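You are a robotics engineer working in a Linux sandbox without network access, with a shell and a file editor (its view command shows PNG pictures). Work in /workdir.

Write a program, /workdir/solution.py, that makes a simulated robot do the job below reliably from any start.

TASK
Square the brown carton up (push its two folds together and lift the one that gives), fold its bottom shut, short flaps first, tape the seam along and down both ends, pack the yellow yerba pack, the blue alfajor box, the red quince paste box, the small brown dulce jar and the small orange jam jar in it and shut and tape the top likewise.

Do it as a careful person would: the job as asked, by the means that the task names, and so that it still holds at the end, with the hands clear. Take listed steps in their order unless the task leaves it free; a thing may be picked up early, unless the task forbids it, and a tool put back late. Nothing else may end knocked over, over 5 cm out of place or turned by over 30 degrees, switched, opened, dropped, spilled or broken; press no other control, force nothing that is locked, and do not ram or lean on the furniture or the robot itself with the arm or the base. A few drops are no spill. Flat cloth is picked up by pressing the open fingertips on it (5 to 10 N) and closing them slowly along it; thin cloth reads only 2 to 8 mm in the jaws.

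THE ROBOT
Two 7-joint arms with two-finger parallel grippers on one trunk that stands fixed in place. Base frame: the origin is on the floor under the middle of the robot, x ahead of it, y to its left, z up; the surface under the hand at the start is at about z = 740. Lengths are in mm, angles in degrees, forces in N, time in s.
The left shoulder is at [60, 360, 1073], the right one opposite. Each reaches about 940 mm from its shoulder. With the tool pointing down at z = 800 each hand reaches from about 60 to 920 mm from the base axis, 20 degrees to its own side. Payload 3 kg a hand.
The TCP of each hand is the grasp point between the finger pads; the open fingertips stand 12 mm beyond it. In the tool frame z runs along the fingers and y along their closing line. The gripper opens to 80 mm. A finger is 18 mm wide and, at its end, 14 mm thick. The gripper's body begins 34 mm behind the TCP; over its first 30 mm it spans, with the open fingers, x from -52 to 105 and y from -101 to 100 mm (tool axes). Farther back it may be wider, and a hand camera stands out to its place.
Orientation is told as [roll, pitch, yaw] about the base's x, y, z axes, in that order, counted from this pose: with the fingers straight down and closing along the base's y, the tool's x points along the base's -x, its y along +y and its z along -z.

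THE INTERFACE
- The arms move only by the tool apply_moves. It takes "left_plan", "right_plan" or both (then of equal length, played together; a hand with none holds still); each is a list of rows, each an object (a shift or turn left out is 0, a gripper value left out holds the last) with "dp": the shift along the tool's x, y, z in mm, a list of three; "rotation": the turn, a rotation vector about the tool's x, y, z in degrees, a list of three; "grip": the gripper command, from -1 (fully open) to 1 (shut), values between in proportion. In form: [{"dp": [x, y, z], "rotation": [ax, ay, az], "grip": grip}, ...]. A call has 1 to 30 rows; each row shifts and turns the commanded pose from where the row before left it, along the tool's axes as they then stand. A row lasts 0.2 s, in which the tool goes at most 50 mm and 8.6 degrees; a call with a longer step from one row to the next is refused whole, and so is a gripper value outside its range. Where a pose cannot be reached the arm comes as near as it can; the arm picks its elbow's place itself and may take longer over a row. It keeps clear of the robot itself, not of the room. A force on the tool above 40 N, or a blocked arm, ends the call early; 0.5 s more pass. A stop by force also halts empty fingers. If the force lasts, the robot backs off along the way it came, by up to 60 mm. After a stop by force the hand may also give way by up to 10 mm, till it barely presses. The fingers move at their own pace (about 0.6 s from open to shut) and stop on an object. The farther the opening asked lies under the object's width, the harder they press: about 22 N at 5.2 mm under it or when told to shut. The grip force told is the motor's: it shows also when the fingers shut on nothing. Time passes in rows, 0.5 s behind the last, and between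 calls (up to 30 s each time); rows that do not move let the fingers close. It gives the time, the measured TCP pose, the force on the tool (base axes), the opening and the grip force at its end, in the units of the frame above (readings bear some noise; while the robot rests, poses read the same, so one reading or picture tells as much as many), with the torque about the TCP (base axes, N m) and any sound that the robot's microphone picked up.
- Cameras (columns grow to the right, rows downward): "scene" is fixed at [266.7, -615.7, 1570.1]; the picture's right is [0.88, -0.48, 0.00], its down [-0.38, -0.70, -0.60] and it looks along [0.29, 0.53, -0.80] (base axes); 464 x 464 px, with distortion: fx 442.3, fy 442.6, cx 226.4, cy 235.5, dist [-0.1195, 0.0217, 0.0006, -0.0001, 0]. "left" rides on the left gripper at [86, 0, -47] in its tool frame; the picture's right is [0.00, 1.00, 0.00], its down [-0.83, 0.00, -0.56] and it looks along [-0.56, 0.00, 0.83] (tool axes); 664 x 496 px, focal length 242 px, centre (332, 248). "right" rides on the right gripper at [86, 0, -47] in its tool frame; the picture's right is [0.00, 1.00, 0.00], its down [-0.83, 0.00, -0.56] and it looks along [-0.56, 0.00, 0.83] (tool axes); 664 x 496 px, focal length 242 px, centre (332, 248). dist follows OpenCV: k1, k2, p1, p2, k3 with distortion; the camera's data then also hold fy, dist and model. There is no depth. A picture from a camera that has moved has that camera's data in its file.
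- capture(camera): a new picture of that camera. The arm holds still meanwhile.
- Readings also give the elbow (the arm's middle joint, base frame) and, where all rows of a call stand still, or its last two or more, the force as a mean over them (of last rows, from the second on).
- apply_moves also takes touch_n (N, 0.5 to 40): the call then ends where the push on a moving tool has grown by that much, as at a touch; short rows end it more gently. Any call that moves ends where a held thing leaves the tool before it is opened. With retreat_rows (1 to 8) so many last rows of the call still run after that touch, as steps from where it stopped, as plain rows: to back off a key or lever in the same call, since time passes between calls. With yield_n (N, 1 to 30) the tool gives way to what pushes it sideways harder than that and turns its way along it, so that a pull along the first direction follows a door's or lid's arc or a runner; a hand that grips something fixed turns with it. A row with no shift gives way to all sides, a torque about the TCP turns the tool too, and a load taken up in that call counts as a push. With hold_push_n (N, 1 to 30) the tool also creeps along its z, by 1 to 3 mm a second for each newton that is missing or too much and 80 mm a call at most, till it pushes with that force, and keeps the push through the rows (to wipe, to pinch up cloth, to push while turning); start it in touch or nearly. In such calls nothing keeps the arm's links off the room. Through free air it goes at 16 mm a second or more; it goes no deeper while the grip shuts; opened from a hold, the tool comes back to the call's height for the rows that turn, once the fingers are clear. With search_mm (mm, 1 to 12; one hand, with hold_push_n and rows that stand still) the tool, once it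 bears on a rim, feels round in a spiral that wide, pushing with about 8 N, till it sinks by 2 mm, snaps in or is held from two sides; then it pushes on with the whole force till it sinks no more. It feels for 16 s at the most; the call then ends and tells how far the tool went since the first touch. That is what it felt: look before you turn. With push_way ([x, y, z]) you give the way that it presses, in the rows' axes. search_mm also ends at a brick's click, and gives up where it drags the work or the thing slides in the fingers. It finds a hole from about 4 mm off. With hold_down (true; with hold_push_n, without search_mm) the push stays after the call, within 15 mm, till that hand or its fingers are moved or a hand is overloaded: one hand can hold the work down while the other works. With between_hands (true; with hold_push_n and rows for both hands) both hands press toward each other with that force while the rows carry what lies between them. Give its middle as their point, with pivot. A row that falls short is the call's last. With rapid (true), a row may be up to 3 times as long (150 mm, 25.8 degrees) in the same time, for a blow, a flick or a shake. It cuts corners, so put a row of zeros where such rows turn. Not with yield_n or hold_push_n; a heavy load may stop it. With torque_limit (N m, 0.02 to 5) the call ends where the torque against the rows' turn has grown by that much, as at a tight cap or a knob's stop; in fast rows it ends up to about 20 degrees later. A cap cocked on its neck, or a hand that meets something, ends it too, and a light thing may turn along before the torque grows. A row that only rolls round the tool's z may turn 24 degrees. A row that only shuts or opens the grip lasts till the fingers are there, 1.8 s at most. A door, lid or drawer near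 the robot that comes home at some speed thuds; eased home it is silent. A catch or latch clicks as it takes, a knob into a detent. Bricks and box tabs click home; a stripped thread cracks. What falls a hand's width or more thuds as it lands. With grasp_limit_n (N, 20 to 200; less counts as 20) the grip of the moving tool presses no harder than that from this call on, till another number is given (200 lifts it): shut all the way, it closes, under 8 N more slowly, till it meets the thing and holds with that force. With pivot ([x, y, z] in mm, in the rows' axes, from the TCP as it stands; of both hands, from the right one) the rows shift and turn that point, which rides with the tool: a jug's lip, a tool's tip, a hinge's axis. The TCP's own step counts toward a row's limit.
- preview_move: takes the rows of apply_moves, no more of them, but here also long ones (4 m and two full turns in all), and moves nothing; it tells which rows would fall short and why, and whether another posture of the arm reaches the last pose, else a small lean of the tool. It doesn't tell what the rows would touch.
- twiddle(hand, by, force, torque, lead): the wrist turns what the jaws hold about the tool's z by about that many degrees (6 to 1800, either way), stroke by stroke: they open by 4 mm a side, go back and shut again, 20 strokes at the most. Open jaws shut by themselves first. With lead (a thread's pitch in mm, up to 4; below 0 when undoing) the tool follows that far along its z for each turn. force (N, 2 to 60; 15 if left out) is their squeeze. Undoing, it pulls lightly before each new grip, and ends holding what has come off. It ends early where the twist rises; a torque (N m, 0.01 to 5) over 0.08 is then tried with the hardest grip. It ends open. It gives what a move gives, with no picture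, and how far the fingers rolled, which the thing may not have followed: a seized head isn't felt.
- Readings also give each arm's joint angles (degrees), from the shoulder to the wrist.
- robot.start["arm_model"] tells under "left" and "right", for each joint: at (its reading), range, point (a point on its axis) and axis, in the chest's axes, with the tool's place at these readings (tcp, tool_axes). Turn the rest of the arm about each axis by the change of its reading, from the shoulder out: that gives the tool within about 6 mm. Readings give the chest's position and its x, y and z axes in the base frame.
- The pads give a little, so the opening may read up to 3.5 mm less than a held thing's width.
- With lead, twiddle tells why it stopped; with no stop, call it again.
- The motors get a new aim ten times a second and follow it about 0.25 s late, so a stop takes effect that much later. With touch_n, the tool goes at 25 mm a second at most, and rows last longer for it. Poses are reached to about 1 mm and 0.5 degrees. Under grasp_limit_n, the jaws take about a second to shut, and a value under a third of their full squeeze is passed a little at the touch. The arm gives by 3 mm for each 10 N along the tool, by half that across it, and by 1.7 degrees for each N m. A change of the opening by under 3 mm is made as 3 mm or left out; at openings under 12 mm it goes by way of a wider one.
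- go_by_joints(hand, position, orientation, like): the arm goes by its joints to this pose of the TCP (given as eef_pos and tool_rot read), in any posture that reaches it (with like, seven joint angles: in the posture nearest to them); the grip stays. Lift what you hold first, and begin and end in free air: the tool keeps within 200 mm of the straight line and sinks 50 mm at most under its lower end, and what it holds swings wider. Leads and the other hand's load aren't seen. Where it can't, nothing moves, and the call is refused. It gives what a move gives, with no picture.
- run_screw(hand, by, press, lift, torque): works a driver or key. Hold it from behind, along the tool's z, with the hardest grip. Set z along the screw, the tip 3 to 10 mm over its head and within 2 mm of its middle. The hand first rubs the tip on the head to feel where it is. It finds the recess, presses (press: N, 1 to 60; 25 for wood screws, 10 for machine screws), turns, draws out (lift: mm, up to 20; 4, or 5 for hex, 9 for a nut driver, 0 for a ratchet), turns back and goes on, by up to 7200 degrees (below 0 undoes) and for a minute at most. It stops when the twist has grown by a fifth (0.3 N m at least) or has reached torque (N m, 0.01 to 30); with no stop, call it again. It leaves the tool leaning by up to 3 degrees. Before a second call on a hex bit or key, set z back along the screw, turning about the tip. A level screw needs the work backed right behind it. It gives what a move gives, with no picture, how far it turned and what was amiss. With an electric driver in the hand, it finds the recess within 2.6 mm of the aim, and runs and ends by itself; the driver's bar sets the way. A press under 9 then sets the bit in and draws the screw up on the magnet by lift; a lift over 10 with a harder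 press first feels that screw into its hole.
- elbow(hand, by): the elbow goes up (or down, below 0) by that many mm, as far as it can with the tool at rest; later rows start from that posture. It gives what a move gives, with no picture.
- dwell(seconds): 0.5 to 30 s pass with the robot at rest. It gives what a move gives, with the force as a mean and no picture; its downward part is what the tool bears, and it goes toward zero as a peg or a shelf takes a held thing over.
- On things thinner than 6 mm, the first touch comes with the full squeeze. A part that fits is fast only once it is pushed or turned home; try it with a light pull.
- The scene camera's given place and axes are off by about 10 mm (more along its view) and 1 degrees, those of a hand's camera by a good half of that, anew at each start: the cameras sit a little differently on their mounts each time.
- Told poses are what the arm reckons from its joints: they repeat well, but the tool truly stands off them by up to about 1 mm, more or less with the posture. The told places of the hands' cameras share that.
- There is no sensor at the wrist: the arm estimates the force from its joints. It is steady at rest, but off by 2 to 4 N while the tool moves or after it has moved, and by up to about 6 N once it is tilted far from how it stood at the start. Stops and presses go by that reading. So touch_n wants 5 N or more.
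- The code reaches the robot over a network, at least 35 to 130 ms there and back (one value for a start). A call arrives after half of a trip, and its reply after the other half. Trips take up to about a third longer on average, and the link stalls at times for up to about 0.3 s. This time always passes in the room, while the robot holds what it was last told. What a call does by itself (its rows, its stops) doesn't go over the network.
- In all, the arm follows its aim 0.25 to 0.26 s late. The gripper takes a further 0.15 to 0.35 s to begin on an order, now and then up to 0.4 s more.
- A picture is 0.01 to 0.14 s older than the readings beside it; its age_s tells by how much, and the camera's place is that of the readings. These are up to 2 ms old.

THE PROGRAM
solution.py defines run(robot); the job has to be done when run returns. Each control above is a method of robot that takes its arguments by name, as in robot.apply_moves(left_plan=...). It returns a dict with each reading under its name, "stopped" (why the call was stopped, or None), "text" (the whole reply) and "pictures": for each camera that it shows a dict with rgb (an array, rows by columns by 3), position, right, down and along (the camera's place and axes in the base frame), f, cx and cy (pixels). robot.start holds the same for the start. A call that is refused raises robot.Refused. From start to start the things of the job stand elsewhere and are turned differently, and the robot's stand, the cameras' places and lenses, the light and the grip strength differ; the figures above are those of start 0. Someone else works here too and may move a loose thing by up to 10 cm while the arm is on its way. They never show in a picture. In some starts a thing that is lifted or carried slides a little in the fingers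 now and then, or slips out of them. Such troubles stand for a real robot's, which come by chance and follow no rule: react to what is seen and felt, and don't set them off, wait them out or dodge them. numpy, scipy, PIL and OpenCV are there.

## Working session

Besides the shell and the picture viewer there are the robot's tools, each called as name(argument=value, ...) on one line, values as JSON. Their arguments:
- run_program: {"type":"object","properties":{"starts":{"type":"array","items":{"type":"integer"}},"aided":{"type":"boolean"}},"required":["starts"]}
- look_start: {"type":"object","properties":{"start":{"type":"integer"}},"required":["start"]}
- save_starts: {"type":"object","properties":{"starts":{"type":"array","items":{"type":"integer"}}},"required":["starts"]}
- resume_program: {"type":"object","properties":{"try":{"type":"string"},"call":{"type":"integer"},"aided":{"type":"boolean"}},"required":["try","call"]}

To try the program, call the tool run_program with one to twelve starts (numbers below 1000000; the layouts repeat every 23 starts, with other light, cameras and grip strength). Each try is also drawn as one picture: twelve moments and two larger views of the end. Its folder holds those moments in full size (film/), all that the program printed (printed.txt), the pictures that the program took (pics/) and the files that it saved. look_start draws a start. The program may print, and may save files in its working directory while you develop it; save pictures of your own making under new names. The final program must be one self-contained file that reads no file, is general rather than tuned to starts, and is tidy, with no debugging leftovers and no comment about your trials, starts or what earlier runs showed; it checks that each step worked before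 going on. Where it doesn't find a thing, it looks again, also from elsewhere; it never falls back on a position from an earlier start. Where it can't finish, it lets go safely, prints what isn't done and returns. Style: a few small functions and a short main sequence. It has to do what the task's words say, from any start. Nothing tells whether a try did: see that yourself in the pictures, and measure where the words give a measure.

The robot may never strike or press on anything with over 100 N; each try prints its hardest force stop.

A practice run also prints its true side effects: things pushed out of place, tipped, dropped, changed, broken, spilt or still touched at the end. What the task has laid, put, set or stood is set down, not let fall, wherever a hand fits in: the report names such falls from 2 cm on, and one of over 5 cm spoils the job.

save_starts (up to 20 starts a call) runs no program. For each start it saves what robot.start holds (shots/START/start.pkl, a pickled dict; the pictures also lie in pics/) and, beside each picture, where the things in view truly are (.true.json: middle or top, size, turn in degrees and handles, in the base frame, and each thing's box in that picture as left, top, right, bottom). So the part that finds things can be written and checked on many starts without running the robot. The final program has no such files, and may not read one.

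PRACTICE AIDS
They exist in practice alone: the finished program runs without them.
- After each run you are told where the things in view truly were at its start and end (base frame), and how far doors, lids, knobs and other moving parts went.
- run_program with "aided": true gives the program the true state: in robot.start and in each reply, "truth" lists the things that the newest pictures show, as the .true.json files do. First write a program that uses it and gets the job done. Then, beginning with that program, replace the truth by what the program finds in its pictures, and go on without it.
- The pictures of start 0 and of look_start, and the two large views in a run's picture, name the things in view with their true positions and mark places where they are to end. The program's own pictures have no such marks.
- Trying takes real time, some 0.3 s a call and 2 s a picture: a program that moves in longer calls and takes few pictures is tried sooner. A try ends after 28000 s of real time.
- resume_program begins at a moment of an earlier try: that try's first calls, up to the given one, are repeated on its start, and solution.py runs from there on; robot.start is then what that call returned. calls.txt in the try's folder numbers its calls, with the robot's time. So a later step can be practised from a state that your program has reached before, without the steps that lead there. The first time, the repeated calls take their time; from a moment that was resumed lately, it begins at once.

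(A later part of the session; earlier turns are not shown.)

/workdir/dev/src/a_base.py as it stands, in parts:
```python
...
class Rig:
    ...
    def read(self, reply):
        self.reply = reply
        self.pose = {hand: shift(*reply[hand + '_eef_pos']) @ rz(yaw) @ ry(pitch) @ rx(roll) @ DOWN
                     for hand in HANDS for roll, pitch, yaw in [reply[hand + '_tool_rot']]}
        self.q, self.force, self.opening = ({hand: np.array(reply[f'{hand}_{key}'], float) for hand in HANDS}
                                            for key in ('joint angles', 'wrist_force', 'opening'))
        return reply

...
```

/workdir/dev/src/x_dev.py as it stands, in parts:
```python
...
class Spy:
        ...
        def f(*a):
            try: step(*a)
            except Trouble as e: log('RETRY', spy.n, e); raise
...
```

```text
truly, at the start (base frame, mm): brown carton middle [560.0, -135.0, 742.0], turned -90.0 degrees; yellow yerba pack middle [735.0, 174.0, 775.0], turned 170.0 degrees; brown carton inside top [515.0, -135.0, 823.0], turned -90.0 degrees; blue alfajor box middle [718.0, 84.0, 771.0], turned 170.0 degrees; red quince paste box middle [759.0, 307.0, 767.0], turned 170.0 degrees; small brown dulce jar middle [799.0, 239.0, 779.0], turned 170.0 degrees; small orange jam jar middle [697.0, 257.0, 779.0], turned 170.0 degrees; brown carton back wall middle [560.0, -295.0, 751.0], turned to 178.0 degrees (shut 90.0, open 0.0); brown carton back bottom flap middle [469.0, -295.0, 751.0], turned to 0.0 degrees (shut 90.0, open 0.0); brown carton front bottom flap middle [469.0, -135.0, 742.0], turned to 0.0 degrees (shut 90.0, open 0.0); brown carton left wall middle [560.0, -95.0, 748.0], turned to 2.0 degrees (shut 90.0, open 0.0); brown carton left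 bottom flap middle [473.0, -95.0, 748.0], turned to 0.0 degrees (shut 90.0, open 0.0); brown carton back top flap middle [651.0, -295.0, 751.0], turned to 0.0 degrees (shut 90.0, open 0.0); brown carton front top flap middle [651.0, -135.0, 742.0], turned to 0.0 degrees (shut 90.0, open 0.0); brown carton left top flap middle [647.0, -95.0, 748.0], turned to 0.0 degrees (shut 90.0, open 0.0); green parts tray middle [737.0, 187.0, 746.0], turned 170.0 degrees
truly, at the end (base frame, mm): brown carton middle [493.0, -83.0, 792.0], turned 35.0 degrees; brown carton right top flap middle [610.0, -104.0, 839.0], turned to 89.8 degrees (shut 90.0, open 0.0); brown carton left top flap middle [475.0, -194.0, 839.0], turned to 89.8 degrees (shut 90.0, open 0.0); brown carton front top flap middle [516.0, -117.0, 843.0], turned to 90.1 degrees (shut 90.0, open 0.0); brown carton back top flap middle [569.0, -181.0, 843.0], turned to 90.1 degrees (shut 90.0, open 0.0); brown carton right wall middle [642.0, -79.0, 792.0], turned to 87.6 degrees (shut 90.0, open 0.0); brown carton left wall middle [442.0, -218.0, 792.0], turned to 87.6 degrees (shut 90.0, open 0.0); brown carton back wall middle [592.0, -214.0, 792.0], turned to 92.4 degrees (shut 90.0, open 0.0); green parts tray middle [737.0, 187.0, 746.0], turned 170.0 degrees; red tape gun middle [581.0, -530.0, 769.0], turned 0.0 degrees
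truly, parts that move: brown carton back wall turns from 90 (shut) to 0 (open) degrees: 178 at the start, 46 to 178 on the way, 92.4 at the end; brown carton back bottom flap turns from 90 (shut) to 0 (open) degrees: 0 at the start, 0 to 90.3 on the way, 90 at the end; brown carton front bottom flap turns from 90 (shut) to 0 (open) degrees: 0 at the start, 0 to 90.3 on the way, 90 at the end; brown carton left wall turns from 90 (shut) to 0 (open) degrees: 2 at the start, 2 to 134 on the way, 87.6 at the end; brown carton left bottom flap turns from 90 (shut) to 0 (open) degrees: 0 at the start, 0 to 165.3 on the way, 89.7 at the end; brown carton back top flap turns from 90 (shut) to 0 (open) degrees: 0 at the start, -65.6 to 90.1 on the way, 90.1 at the end; brown carton front top flap turns from 90 (shut) to 0 (open) degrees: 0 at the start, -64.5 to 90.2 on the way, 90.1 at the end; brown carton left top flap turns from 90 (shut) to 0 (open) degrees: 0 at the start, -0.2 to 97.1 on the way, 89.8 at the end
all done 632 1491

start 48: the program ran to its end; ended at 1077 s after 651 calls; force stops 0; side effects: none; picture: runs/082_start48/film.png
truly, at the start (base frame, mm): brown carton middle [560.0, -235.0, 742.0], turned -90.0 degrees; yellow yerba pack middle [721.0, 64.0, 775.0], turned -112.0 degrees; brown carton inside top [515.0, -235.0, 823.0], turned -90.0 degrees; blue alfajor box middle [806.0, 29.0, 771.0], turned -112.0 degrees; red quince paste box middle [596.0, 115.0, 767.0], turned -112.0 degrees; small brown dulce jar middle [671.0, 140.0, 779.0], turned -112.0 degrees; small orange jam jar middle [632.0, 44.0, 779.0], turned -112.0 degrees; brown carton back bottom flap middle [469.0, -395.0, 751.0], turned to 0.0 degrees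 (shut 90.0, open 0.0); brown carton front bottom flap middle [469.0, -235.0, 742.0], turned to 0.0 degrees (shut 90.0, open 0.0); brown carton left bottom flap middle [473.0, -195.0, 748.0], turned to 0.0 degrees (shut 90.0, open 0.0); brown carton back wall middle [560.0, -395.0, 751.0], turned to 178.0 degrees (shut 90.0, open 0.0); brown carton left wall middle [560.0, -195.0, 748.0], turned to 2.0 degrees (shut 90.0, open 0.0); brown carton back top flap middle [651.0, -395.0, 751.0], turned to 0.0 degrees (shut 90.0, open 0.0); brown carton front top flap middle [651.0, -235.0, 742.0], turned to 0.0 degrees (shut 90.0, open 0.0); green parts tray middle [709.0, 69.0, 746.0], turned -112.0 degrees; brown carton left top flap middle [647.0, -195.0, 748.0], turned to 0.0 degrees (shut 90.0, open 0.0)
truly, at the end (base frame, mm): brown carton middle [533.0, -151.0, 792.0], turned 28.0 degrees; brown carton right top flap middle [647.0, -185.0, 839.0], turned to 89.8 degrees (shut 90.0, open 0.0); brown carton left top flap middle [501.0, -258.0, 839.0], turned to 89.8 degrees (shut 90.0, open 0.0); brown carton front top flap middle [552.0, -187.0, 843.0], turned to 90.1 degrees (shut 90.0, open 0.0); brown carton back top flap middle [596.0, -256.0, 843.0], turned to 90.0 degrees (shut 90.0, open 0.0); brown carton right wall middle [682.0, -165.0, 792.0], turned to 87.6 degrees (shut 90.0, open 0.0); brown carton left wall middle [466.0, -278.0, 792.0], turned to 87.6 degrees (shut 90.0, open 0.0); brown carton back wall middle [615.0, -293.0, 792.0], turned to 92.4 degrees (shut 90.0, open 0.0); green parts tray middle [709.0, 69.0, 746.0], turned -112.0 degrees; red tape gun middle [583.0, -637.0, 769.0], turned 1.0 degrees
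truly, parts that move: brown carton back bottom flap turns from 90 (shut) to 0 (open) degrees: 0 at the start, 0 to 90.2 on the way, 90 at the end; brown carton front bottom flap turns from 90 (shut) to 0 (open) degrees: 0 at the start, -0.3 to 90.3 on the way, 90 at the end; brown carton left bottom flap turns from 90 (shut) to 0 (open) degrees: 0 at the start, 0 to 164.7 on the way, 89.7 at the end; brown carton back wall turns from 90 (shut) to 0 (open) degrees: 178 at the start, 46 to 178 on the way, 92.4 at the end; brown carton left wall turns from 90 (shut) to 0 (open) degrees: 2 at the start, 2 to 134 on the way, 87.6 at the end; brown carton back top flap turns from 90 (shut) to 0 (open) degrees: 0 at the start, -65.9 to 90.1 on the way, 90 at the end; brown carton front top flap turns from 90 (shut) to 0 (open) degrees: 0 at the start, -64.8 to 90.1 on the way, 90.1 at the end; brown carton left top flap turns from 90 (shut) to 0 (open) degrees: 0 at the start, 0 to 98.1 on the way, 89.8 at the end
all done 651 1494

start 26: the program ran to its end; ended at 1119 s after 647 calls; force stops 0; side effects: none; picture: runs/082_start26/film.png
truly, at the start (base frame, mm): brown carton middle [610.0, -235.0, 742.0], turned -90.0 degrees; yellow yerba pack middle [567.0, 80.0, 775.0], turned 158.0 degrees; brown carton inside top [565.0, -235.0, 823.0], turned -90.0 degrees; blue alfajor box middle [533.0, -5.0, 771.0], turned 158.0 degrees; red quince paste box middle [618.0, 205.0, 767.0], turned 158.0 degrees; small brown dulce jar middle [643.0, 130.0, 779.0], turned 158.0 degrees; small orange jam jar middle [547.0, 169.0, 779.0], turned 158.0 degrees; green parts tray middle [572.0, 92.0, 746.0], turned 158.0 degrees; brown carton left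 bottom flap middle [523.0, -195.0, 748.0], turned to 0.0 degrees (shut 90.0, open 0.0); brown carton front bottom flap middle [519.0, -235.0, 742.0], turned to 0.0 degrees (shut 90.0, open 0.0); brown carton back bottom flap middle [519.0, -395.0, 751.0], turned to 0.0 degrees (shut 90.0, open 0.0); brown carton left wall middle [610.0, -195.0, 748.0], turned to 2.0 degrees (shut 90.0, open 0.0); brown carton back wall middle [610.0, -395.0, 751.0], turned to 178.0 degrees (shut 90.0, open 0.0); brown carton left top flap middle [697.0, -195.0, 748.0], turned to 0.0 degrees (shut 90.0, open 0.0); brown carton front top flap middle [701.0, -235.0, 742.0], turned to 0.0 degrees (shut 90.0, open 0.0)
truly, at the end (base frame, mm): brown carton middle [514.0, -167.0, 792.0], turned 28.0 degrees; brown carton right top flap middle [627.0, -201.0, 839.0], turned to 89.8 degrees (shut 90.0, open 0.0); brown carton left top flap middle [483.0, -275.0, 839.0], turned to 89.8 degrees (shut 90.0, open 0.0); brown carton front top flap middle [533.0, -203.0, 843.0], turned to 90.1 degrees (shut 90.0, open 0.0); brown carton back top flap middle [577.0, -273.0, 843.0], turned to 90.0 degrees (shut 90.0, open 0.0); brown carton right wall middle [663.0, -181.0, 792.0], turned to 87.6 degrees (shut 90.0, open 0.0); brown carton left wall middle [448.0, -296.0, 792.0], turned to 87.6 degrees (shut 90.0, open 0.0); brown carton back wall middle [596.0, -309.0, 792.0], turned to 92.4 degrees (shut 90.0, open 0.0); green parts tray middle [572.0, 92.0, 746.0], turned 158.0 degrees; red tape gun middle [631.0, -634.0, 769.0], turned 1.0 degrees
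truly, parts that move: brown carton left bottom flap turns from 90 (shut) to 0 (open) degrees: 0 at the start, 0 to 166.3 on the way, 89.7 at the end; brown carton front bottom flap turns from 90 (shut) to 0 (open) degrees: 0 at the start, 0 to 90.3 on the way, 90 at the end; brown carton back bottom flap turns from 90 (shut) to 0 (open) degrees: 0 at the start, 0 to 90.3 on the way, 90 at the end; brown carton left wall turns from 90 (shut) to 0 (open) degrees: 2 at the start, 2 to 134 on the way, 87.6 at the end; brown carton back wall turns from 90 (shut) to 0 (open) degrees: 178 at the start, 46 to 178 on the way, 92.4 at the end; brown carton left top flap turns from 90 (shut) to 0 (open) degrees: 0 at the start, 0 to 98.2 on the way, 89.8 at the end; brown carton front top flap turns from 90 (shut) to 0 (open) degrees: 0 at the start, -64 to 90.1 on the way, 90.1 at the end; brown carton back top flap turns from 90 (shut) to 0 (open) degrees: 0 at the start, -66.1 to 90 on the way, 90 at the end
all done 647 1504
```

```bash
cd /workdir/runs; awk '/STEP 13 /,/RETRY/' 082_start7/log.txt | cut -c1-190 | grep -v go_by; echo; awk '/STEP 6 /,0' 082_start59/log.txt | cut -c1-200 | grep -v go_by | head -42; echo; awk '/STEP 1 /,/RETRY/' 082_start32/log.txt | cut -c1-200 | grep -v go_by | tail -12
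```

```text
STEP 13 pack the quince box 455
  456 apply [11,41,46,87,-32,48,-179] l [2,1,-2] [0,1,0] 49.6 79.9 
  465 apply [14,20,4,125,16,40,56] l [2,0,2] [0,1,0] 49.6 79.9 
F 466 quince box [562. 167.  51.]  [0.75] err [-1.   0.1] 0.6 
  467 apply [14,29,5,125,18,31,55] l [2,-1,2] [0,1,0] 49.6 79.9 
  468 apply [14,29,5,125,18,31,55] l [2,1,2] [0,2,0] 30.6 79.9 
  469 apply [14,12,4,131,16,42,58] l [0,0,-2] [0,2,0] 30.6 79.9 
  478 apply [12,41,47,82,-30,59,-180] l [2,0,-2] [-1,1,0] 30.6 79.9 
  479 apply [14,61,42,85,-35,40,-180] l [-1,0,1] [-1,0,0] 30.6 79.9 
  480 apply [14,63,41,84,-36,39,-180] l [1,0,3] [-1,1,0] 30.6 79.9 stopped in row 7 (left hand): the force on the tool changed by as much as was asked; the commanded pose now lies on the row
  481 apply [14,63,41,84,-36,39,-180] l [-1,0,2] [-1,1,0] 40.8 79.9 
  482 apply [12,60,42,86,-35,40,-180] l [1,0,-2] [-1,1,0] 40.8 79.9 
  483 apply [17,56,37,86,-40,40,-174] l [1,0,-1] [0,1,-1] 40.8 79.9 
  484 apply [17,56,37,86,-40,40,-174] l [1,0,-1] [0,1,0] 0.0 79.9 
  485 apply [18,61,35,82,-42,38,-176] l [3,1,1] [-1,1,0] 0.0 79.9 
  486 apply [19,60,35,84,-42,37,-174] l [3,1,2] [0,1,-1] 0.0 79.9 
  487 apply [19,60,35,84,-42,37,-174] l [2,1,2] [0,1,-1] 0.0 79.9 
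  488 apply [19,60,35,84,-42,37,-174] l [2,1,2] [0,1,-1] 0.0 79.9 
  489 apply [19,60,35,84,-42,37,-174] l [2,1,2] [0,1,-1] 0.0 79.9 
  490 apply [10,42,48,86,-32,49,-179] l [1,1,-1] [0,1,0] 0.0 79.9 
  491 apply [10,42,48,86,-32,49,-179] l [3,1,0] [0,1,0] 79.9 79.9 
F 493 carton [ 574. -190.   27.] [-51. -30.   0.  -1.] [0.69] err [-4.  -1.3] -0.4 Bb89 Bf89 Bl90 Br90 Tb-30 Tf-32 Tl-0 Tr-1 w88
V seen_inside 1.0
DONE 13 fmax 5
STEP 14 pack the dulce jar 493
  494 apply [10,42,48,86,-32,49,-179] l [3,1,0] [0,1,0] 69.0 79.9 
  502 apply [13,44,4,79,4,81,14] l [0,0,2] [0,1,0] 69.0 79.9 
F 503 dulce jar [641. 170.   0.]  [0.99] err [-1.1 -1.2] 0.0 
  504 apply [13,45,4,89,4,70,14] l [3,0,2] [1,0,0] 69.0 79.9 
  505 apply [13,45,4,89,4,70,14] l [1,0,5] [1,0,0] 47.6 79.9 
  506 apply [12,31,4,95,5,78,14] l [2,0,-1] [0,0,0] 47.6 79.9 
  514 apply [10,44,49,84,-36,43,-178] l [1,2,-2] [0,1,2] 47.6 79.9 
  515 apply [15,58,38,84,-45,27,-173] l [2,0,-1] [-1,0,1] 47.6 79.9 stopped in row 22 (left hand): the force on the tool changed by as much as was asked; the commanded pose now lies on the r
RETRY 515 stopped in row 22 (left hand): the force on the tool changed by as much as was asked; the commanded pose now lies on the row's line, as far along as the tool got

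STEP 6 tape the bottom 178
  179 apply [-10,-19,-1,142,18,56,-91] r [2,-1,0] [1,0,1] 80.0 55.0 
  183 apply [-63,27,37,115,-23,45,-13] r [4,1,0] [0,1,1] 80.0 55.0 
F 184 tape gun [ 636. -629.   -0.]  [0.94] err [-0.4 -0.2] -0.5 
  185 apply [-57,42,24,121,-31,6,-10] r [3,0,1] [0,2,3] 80.0 55.0 
  186 apply [-57,42,23,121,-31,6,-10] r [3,0,1] [0,2,3] 80.0 22.1 
  187 apply [-67,34,38,115,-25,22,-15] r [2,-1,0] [-1,0,-4] 80.0 22.1 
  188 apply [18,24,10,89,12,66,-88] l [2,-1,0] [-1,0,-4] 80.0 22.1 
  189 apply [-34,52,44,52,22,113,64] r [2,-1,-2] [-1,0,1] 80.0 0.0 stopped in row 16 (right hand): the held thing left the tool; the commanded pose is now the measured one heard: thud
TROUBLE ['stopped in row 16 (right hand): the held thing left the tool; the commanded pose is now the measured one'] [ 18.  24.  10.  89.  12.  66. -88.] [-34.  52.  44.  52.  22. 113.  64.] [[153.0, 
RETRY 189 stopped in row 16 (right hand): the held thing left the tool; the commanded pose is now the measured one
  190 dwell  [2,-1,-1] [-1,0,2] 80.0 0.0 
  191 apply [18,24,10,89,12,66,-88] l [2,-1,-2] [-1,0,2] 80.0 0.0 
  192 apply [18,23,10,87,12,69,-88] l [2,1,-1] [-1,-1,2] 80.0 0.0 
  193 apply [-34,52,44,52,22,113,64] r [2,1,-1] [-1,0,2] 80.0 35.0 
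  194 apply [-34,52,44,52,22,113,64] r [2,1,-1] [-1,-1,2] 80.0 35.0 
  195 apply [-30,58,44,39,21,120,67] r [1,0,0] [0,0,1] 80.0 35.0 
  196 apply [18,23,10,87,12,69,-88] l [2,0,0] [0,0,1] 80.0 35.0 
  197 apply [-30,58,44,38,21,120,67] r [2,0,0] [0,-1,1] 80.0 35.0 
  198 apply [18,23,10,87,12,69,-88] [-30,58,44,38,21,120,67] lr [1,0,0] [0,0,1] 80.0 80.0 
  205 apply [18,23,10,89,12,67,-87] [-2,-21,-10,141,14,57,-88] lr [2,0,0] [2,-1,1] 80.0 80.0 
F 207 carton [ 572. -195.   25.] [44. 42. 88. 87.] [0.77] err [2.3 0. ] -1.0 Bb42 Bf43 Bl90 Br90 Tb0 Tf2 Tl0 Tr-0 w88
  208 apply [-2,-21,-10,141,14,57,-88] r [2,0,0] [2,-1,1] 80.0 55.0 
  212 apply [-64,27,37,115,-23,45,-13] r [2,0,-1] [-1,1,1] 80.0 55.0 
  214 apply [-64,27,37,115,-23,45,-13] r [2,0,-1] [-1,0,1] 80.0 80.0 
  217 apply [-23,14,-7,101,2,64,-61] r [3,0,0] [1,-1,-1] 80.0 80.0 
  219 apply [-23,14,-7,101,2,64,-61] r [3,0,0] [1,-1,-1] 80.0 80.0 
  222 apply [-4,10,-22,108,4,63,2] r [1,-1,1] [1,0,0] 80.0 80.0 
  228 apply [9,-12,9,114,6,93,17] [12,-16,-4,118,1,94,8] lr [2,-2,-2] [1,0,0] 80.0 80.0 
  238 apply [28,8,-2,96,0,76,95] [1,-8,-15,118,-12,68,-100] lr [1,1,2] [2,2,3] 80.0 80.0 
  247 apply [14,20,0,84,4,90,14] [-20,10,-3,98,-5,85,-22] lr [2,0,1] [0,0,2] 80.0 80.0 
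  257 apply [11,-3,-4,112,-11,72,-79] [11,-6,5,113,0,72,86] lr [2,-1,-1] [0,1,0] 80.0 80.0 
  265 apply [22,5,9,104,1,62,-10] [7,-8,-10,119,2,57,-14] lr [1,0,0] [-1,2,2] 80.0 80.0 
  271 apply [27,-22,2,140,1,52,-2] [3,-31,4,147,6,54,-16] lr [1,0,0] [2,1,1] 80.0 80.0 
F 273 tape gun [ 882. -274.  117.]  [0.0, 0.34, 0.0, 0.0, 0.0, 0.37, 0.0, 0.47] err [-14.7  69.4] -52.5 age20 
  274 apply [3,-31,4,147,6,54,-16] r [1,0,0] [2,1,1] 80.0 55.0 
RETRY 274 a place is out of reach
  275 dwell  [1,0,0] [1,1,1] 80.0 55.0 
  276 apply [27,-22,2,140,1,52,-2] l [1,0,0] [2,1,1] 80.0 55.0 
  277 apply [27,-23,2,138,1,55,-2] l [3,0,0] [2,0,1] 80.0 55.0 
  278 apply [3,-31,4,147,6,54,-16] r [3,0,0] [2,1,1] 80.0 55.0 
  279 apply [3,-32,4,146,6,57,-16] r [3,0,-1] [0,0,0] 80.0 55.0 

  51 apply [27,-22,2,140,1,52,-1] [3,-31,4,147,6,54,-16] lr [0,-1,-1] [1,2,0] 80.0 80.0 
  59 apply [7,7,31,115,13,56,-79] [-77,-59,41,156,47,88,-132] lr [0,0,0] [1,1,1] 80.0 80.0 
F 61 carton [ 415. -164.   10.] [2.] [0.94] err [-1.8 -0.8] 0.7 Bb0 Bf0 Bl0 Br-0 Tb0 Tf0 Tl0 Tr-0 w2
SITE [ 449. -136.   12.]
  62 apply [-77,-59,41,156,47,88,-132] r [0,0,-1] [1,1,1] 80.0 80.0 
  68 apply [-73,20,81,156,-46,29,40] r [1,1,1] [-1,0,-1] 80.0 80.0 
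R [0.9]
  71 apply [-43,29,47,150,-67,22,55] r [1,2,1] [1,2,2] 80.0 80.0 
  72 apply [-42,31,45,149,-70,23,58] r [2,0,1] [-2,-1,22] 80.0 79.8 
  73 apply [-41,31,46,148,-69,23,57] r [2,1,1] [-2,1,6] 80.0 79.8 stopped in row 2 (right hand): the force on the tool passed its limit at 40 N (the readings are from after the stop); the commanded po
TROUBLE ['stops so far: 1, the hardest at 40 N', 'stopped in row 2 (right hand): the force on the tool passed its limit at 40 N (the readings are from after the stop); the commanded pose is now the me
RETRY 73 stopped in row 2 (right hand): the force on the tool passed its limit at 40 N (the readings are from after the stop); the commanded pose is now the measured one
```

```bash
cd /workdir/dev; python3 - <<'EOF'
import glob,cv2,numpy as np
def last(run,cam): return sorted(glob.glob(f'/workdir/runs/{run}/pics/*_{cam}.png'),key=lambda f:int(f.split('/')[-1].split('_')[0]))
import re
log=open('/workdir/runs/082_start7/log.txt').read(); ns=[int(x) for x in re.findall(r'F (\d+) carton',log[log.index('STEP 11'):log.index('STEP 14')])]; print(ns)
L=last('082_start7','left'); print([f[-14:] for f in L[-22:]])
EOF
ls /workdir/runs/082_start59/pics | tail -12; ls /workdir/runs/082_start59/film
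```

```text
[415, 455, 493]
['s/389_left.png', 's/405_left.png', 's/413_left.png', 's/423_left.png', 's/433_left.png', 's/460_left.png', 's/473_left.png', 's/502_left.png', 's/514_left.png', 's/542_left.png', 's/553_left.png', 's/593_left.png', 's/602_left.png', 's/641_left.png', 's/648_left.png', 's/687_left.png', 's/695_left.png', 's/734_left.png', 's/741_left.png', 's/780_left.png', 's/787_left.png', 's/820_left.png']
358_right.json
358_right.png
371_left.json
371_left.png
372_right.json
372_right.png
382_left.json
382_left.png
383_right.json
383_right.png
384_scene.json
384_scene.png
00_0s.png
01_23s.png
02_45s.png
03_71s.png
04_97s.png
05_126s.png
06_159s.png
07_201s.png
08_282s.png
09_336s.png
10_414s.png
11_463s.png
```

```bash
cd /workdir/dev; python3 - <<'EOF'
import cv2,numpy as np
R='/workdir/runs/'
T=[cv2.imread(R+f'082_start7/pics/{n}_left.png') for n in (433,473,514)]
T=[cv2.resize(t[60:400,140:520],None,fx=1.3,fy=1.3) for t in T]
U=[cv2.resize(cv2.imread(R+'082_start59/'+f),(494,442)) for f in ('film/07_201s.png','film/08_282s.png','pics/384_scene.png')]
cv2.imwrite('a.png',np.vstack([np.hstack(T),np.hstack(U)]))
EOF
```

```text
(no output)
```

View /workdir/dev/a.png

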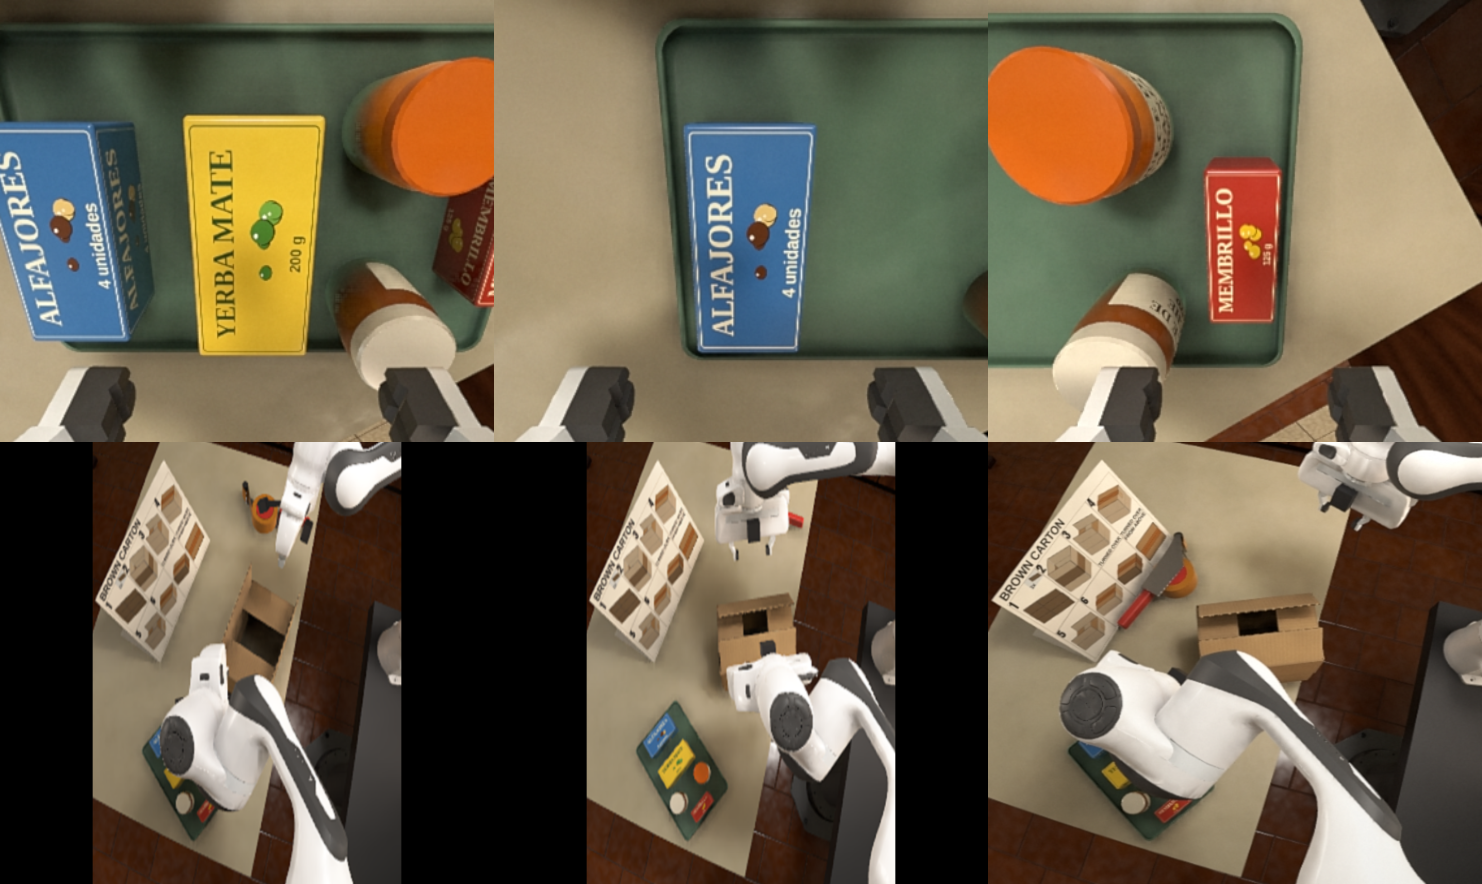

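```bash
cd /workdir/dev; python3 - <<'EOF'
import cv2,numpy as np
R='/workdir/runs/'
T=[cv2.imread(R+f'082_start7/pics/{n}_left.png') for n in (460,502,542)]
T=[cv2.resize(t[60:400,140:520],None,fx=1.3,fy=1.3) for t in T]
cv2.imwrite('a.png',np.hstack(T))
EOF
awk '/STEP 14 /,0' ../runs/082_start7/log.txt | grep -E '^F.*carton|stopped in' | grep -v RETRY| cut -c1-150; grep -n -B2 -A12 'left the tool' ../runs/07[4-9]_*/log.txt | grep -E 'apply.*left the tool|go_by.*left the tool' | cut -c1-150
```

```text
  515 apply [15,58,38,84,-45,27,-173] l [2,0,-1] [-1,0,1] 47.6 79.9 stopped in row 22 (left hand): the force on the tool changed by as much as was ask
  530 apply [13,45,3,89,5,70,14] l [4,0,0] [1,1,0] 47.6 79.9 stopped in row 8 (left hand): the force on the tool changed by as much as was asked; the 
F 543 carton [ 572. -191.   29.] [-30. -32.  -6.   2.] [0.66] err [-1.4 -2.7] -1.6 Bb89 Bf89 Bl90 Br90 Tb-30 Tf-32 Tl-0 Tr-1 w88
  562 apply [17,58,35,84,-42,26,-173] l [3,2,4] [0,0,1] 50.0 79.9 stopped in row 23 (left hand): the force on the tool changed by as much as was asked
  577 apply [13,45,4,89,4,70,14] l [2,0,-2] [1,1,0] 50.0 79.9 stopped in row 8 (left hand): the force on the tool changed by as much as was asked; the
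F 589 carton [ 570. -191.   29.] [-33. -29.  -7.   0.] [0.63] err [ 0.1 -2.4] -1.6 Bb89 Bf89 Bl90 Br90 Tb-30 Tf-31 Tl-0 Tr-1 w88
  607 apply [17,57,36,84,-42,25,-173] l [3,1,-1] [0,1,1] 49.6 79.9 stopped in row 23 (left hand): the force on the tool changed by as much as was aske
  622 apply [13,45,4,89,4,70,14] l [2,0,-2] [-1,2,0] 49.6 79.9 stopped in row 8 (left hand): the force on the tool changed by as much as was asked; th
F 634 carton [ 571. -192.   28.] [-34. -29.  -5.   1.] [0.66] err [-0.3 -2.1] -1.5 Bb89 Bf89 Bl90 Br90 Tb-30 Tf-31 Tl-0 Tr-1 w88
  652 apply [17,57,36,84,-43,26,-173] l [3,2,0] [0,1,1] 49.6 79.9 stopped in row 23 (left hand): the force on the tool changed by as much as was asked
  667 apply [12,45,4,89,4,70,14] l [2,0,-1] [0,1,1] 49.6 79.9 stopped in row 8 (left hand): the force on the tool changed by as much as was asked; the
F 679 carton [ 570. -192.   29.] [-33. -29.  -7.   1.] [0.66] err [-0.1 -2. ] -1.6 Bb89 Bf89 Bl90 Br90 Tb-30 Tf-31 Tl-0 Tr-1 w88
  697 apply [18,57,35,84,-42,26,-173] l [2,0,-2] [1,1,0] 49.6 79.9 stopped in row 23 (left hand): the force on the tool changed by as much as was aske
  712 apply [12,45,4,89,4,70,14] l [2,2,0] [1,1,1] 49.6 79.9 stopped in row 8 (left hand): the force on the tool changed by as much as was asked; the 
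F 724 carton [ 570. -192.   29.] [-33. -29.  -5.   1.] [0.61] err [ 0.  -1.6] -1.6 Bb89 Bf89 Bl90 Br90 Tb-30 Tf-31 Tl-0 Tr-1 w88
  742 apply [18,57,35,84,-42,25,-173] l [3,1,-2] [1,0,1] 49.6 79.9 stopped in row 23 (left hand): the force on the tool changed by as much as was aske
  757 apply [12,45,4,90,4,70,14] l [3,-1,-1] [0,0,1] 49.6 79.9 stopped in row 8 (left hand): the force on the tool changed by as much as was asked; th
../runs/074_start0/log.txt:687:  676 apply [36,30,-49,143,103,20,-92] r [0,-2,-1] [0,2,1] 80.0 0.0 stopped in row 6 (right hand): the held thing left 
../runs/074_start1/log.txt:662:  651 apply [-13,28,-10,115,36,25,-61] r [0,0,-2] [2,-2,0] 79.8 0.0 stopped in row 6 (right hand): the held thing left 
../runs/074_start14/log.txt:269:  268 apply [-27,19,-5,132,46,24,-94] r [-1,1,-1] [0,1,0] 79.7 0.0 stopped in row 5 (right hand): the held thing left 
../runs/076_start14/log.txt:600:  586 go_by right [-2,0,0] [4,2,1] 80.0 0.0 stopped (right hand): the held thing left the tool; the commanded pose is 
../runs/076_start22/log.txt:423:  415 apply [15,69,8,58,4,28,91] l [-1,-2,1] [1,1,0] 59.5 80.0 stopped in row 3 (left hand): the held thing left the t
../runs/076_start22/log.txt:448:  439 apply [21,67,0,63,20,19,81] l [-3,-2,2] [-1,0,-1] 57.9 80.0 stopped in row 3 (left hand): the held thing left th
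../runs/076_start22/log.txt:500:  490 apply [20,68,0,62,19,20,82] l [-3,-2,2] [1,-1,-1] 60.8 80.0 stopped in row 3 (left hand): the held thing left th
../runs/078_start10/log.txt:212:  209 apply [-89,26,52,131,-16,21,-36] r [0,-1,-1] [0,-2,-2] 79.8 0.0 stopped in row 7 (right hand): the held thing le
../runs/079_start25/log.txt:415:  405 apply [23,54,-1,69,18,47,78] l [-2,0,0] [-1,-1,-2] 41.7 80.1 stopped in row 6 (left hand): the held thing left t
../runs/079_start25/log.txt:498:  485 apply [20,25,3,121,19,35,74] l [-2,-1,0] [-1,-1,-1] 27.0 80.1 stopped in row 4 (left hand): the held thing left 
../runs/079_start35/log.txt:640:  624 apply [-35,19,14,138,22,7,-44] r [-1,0,0] [0,-2,0] 79.5 0.0 stopped in row 5 (right hand): the held thing left t
```

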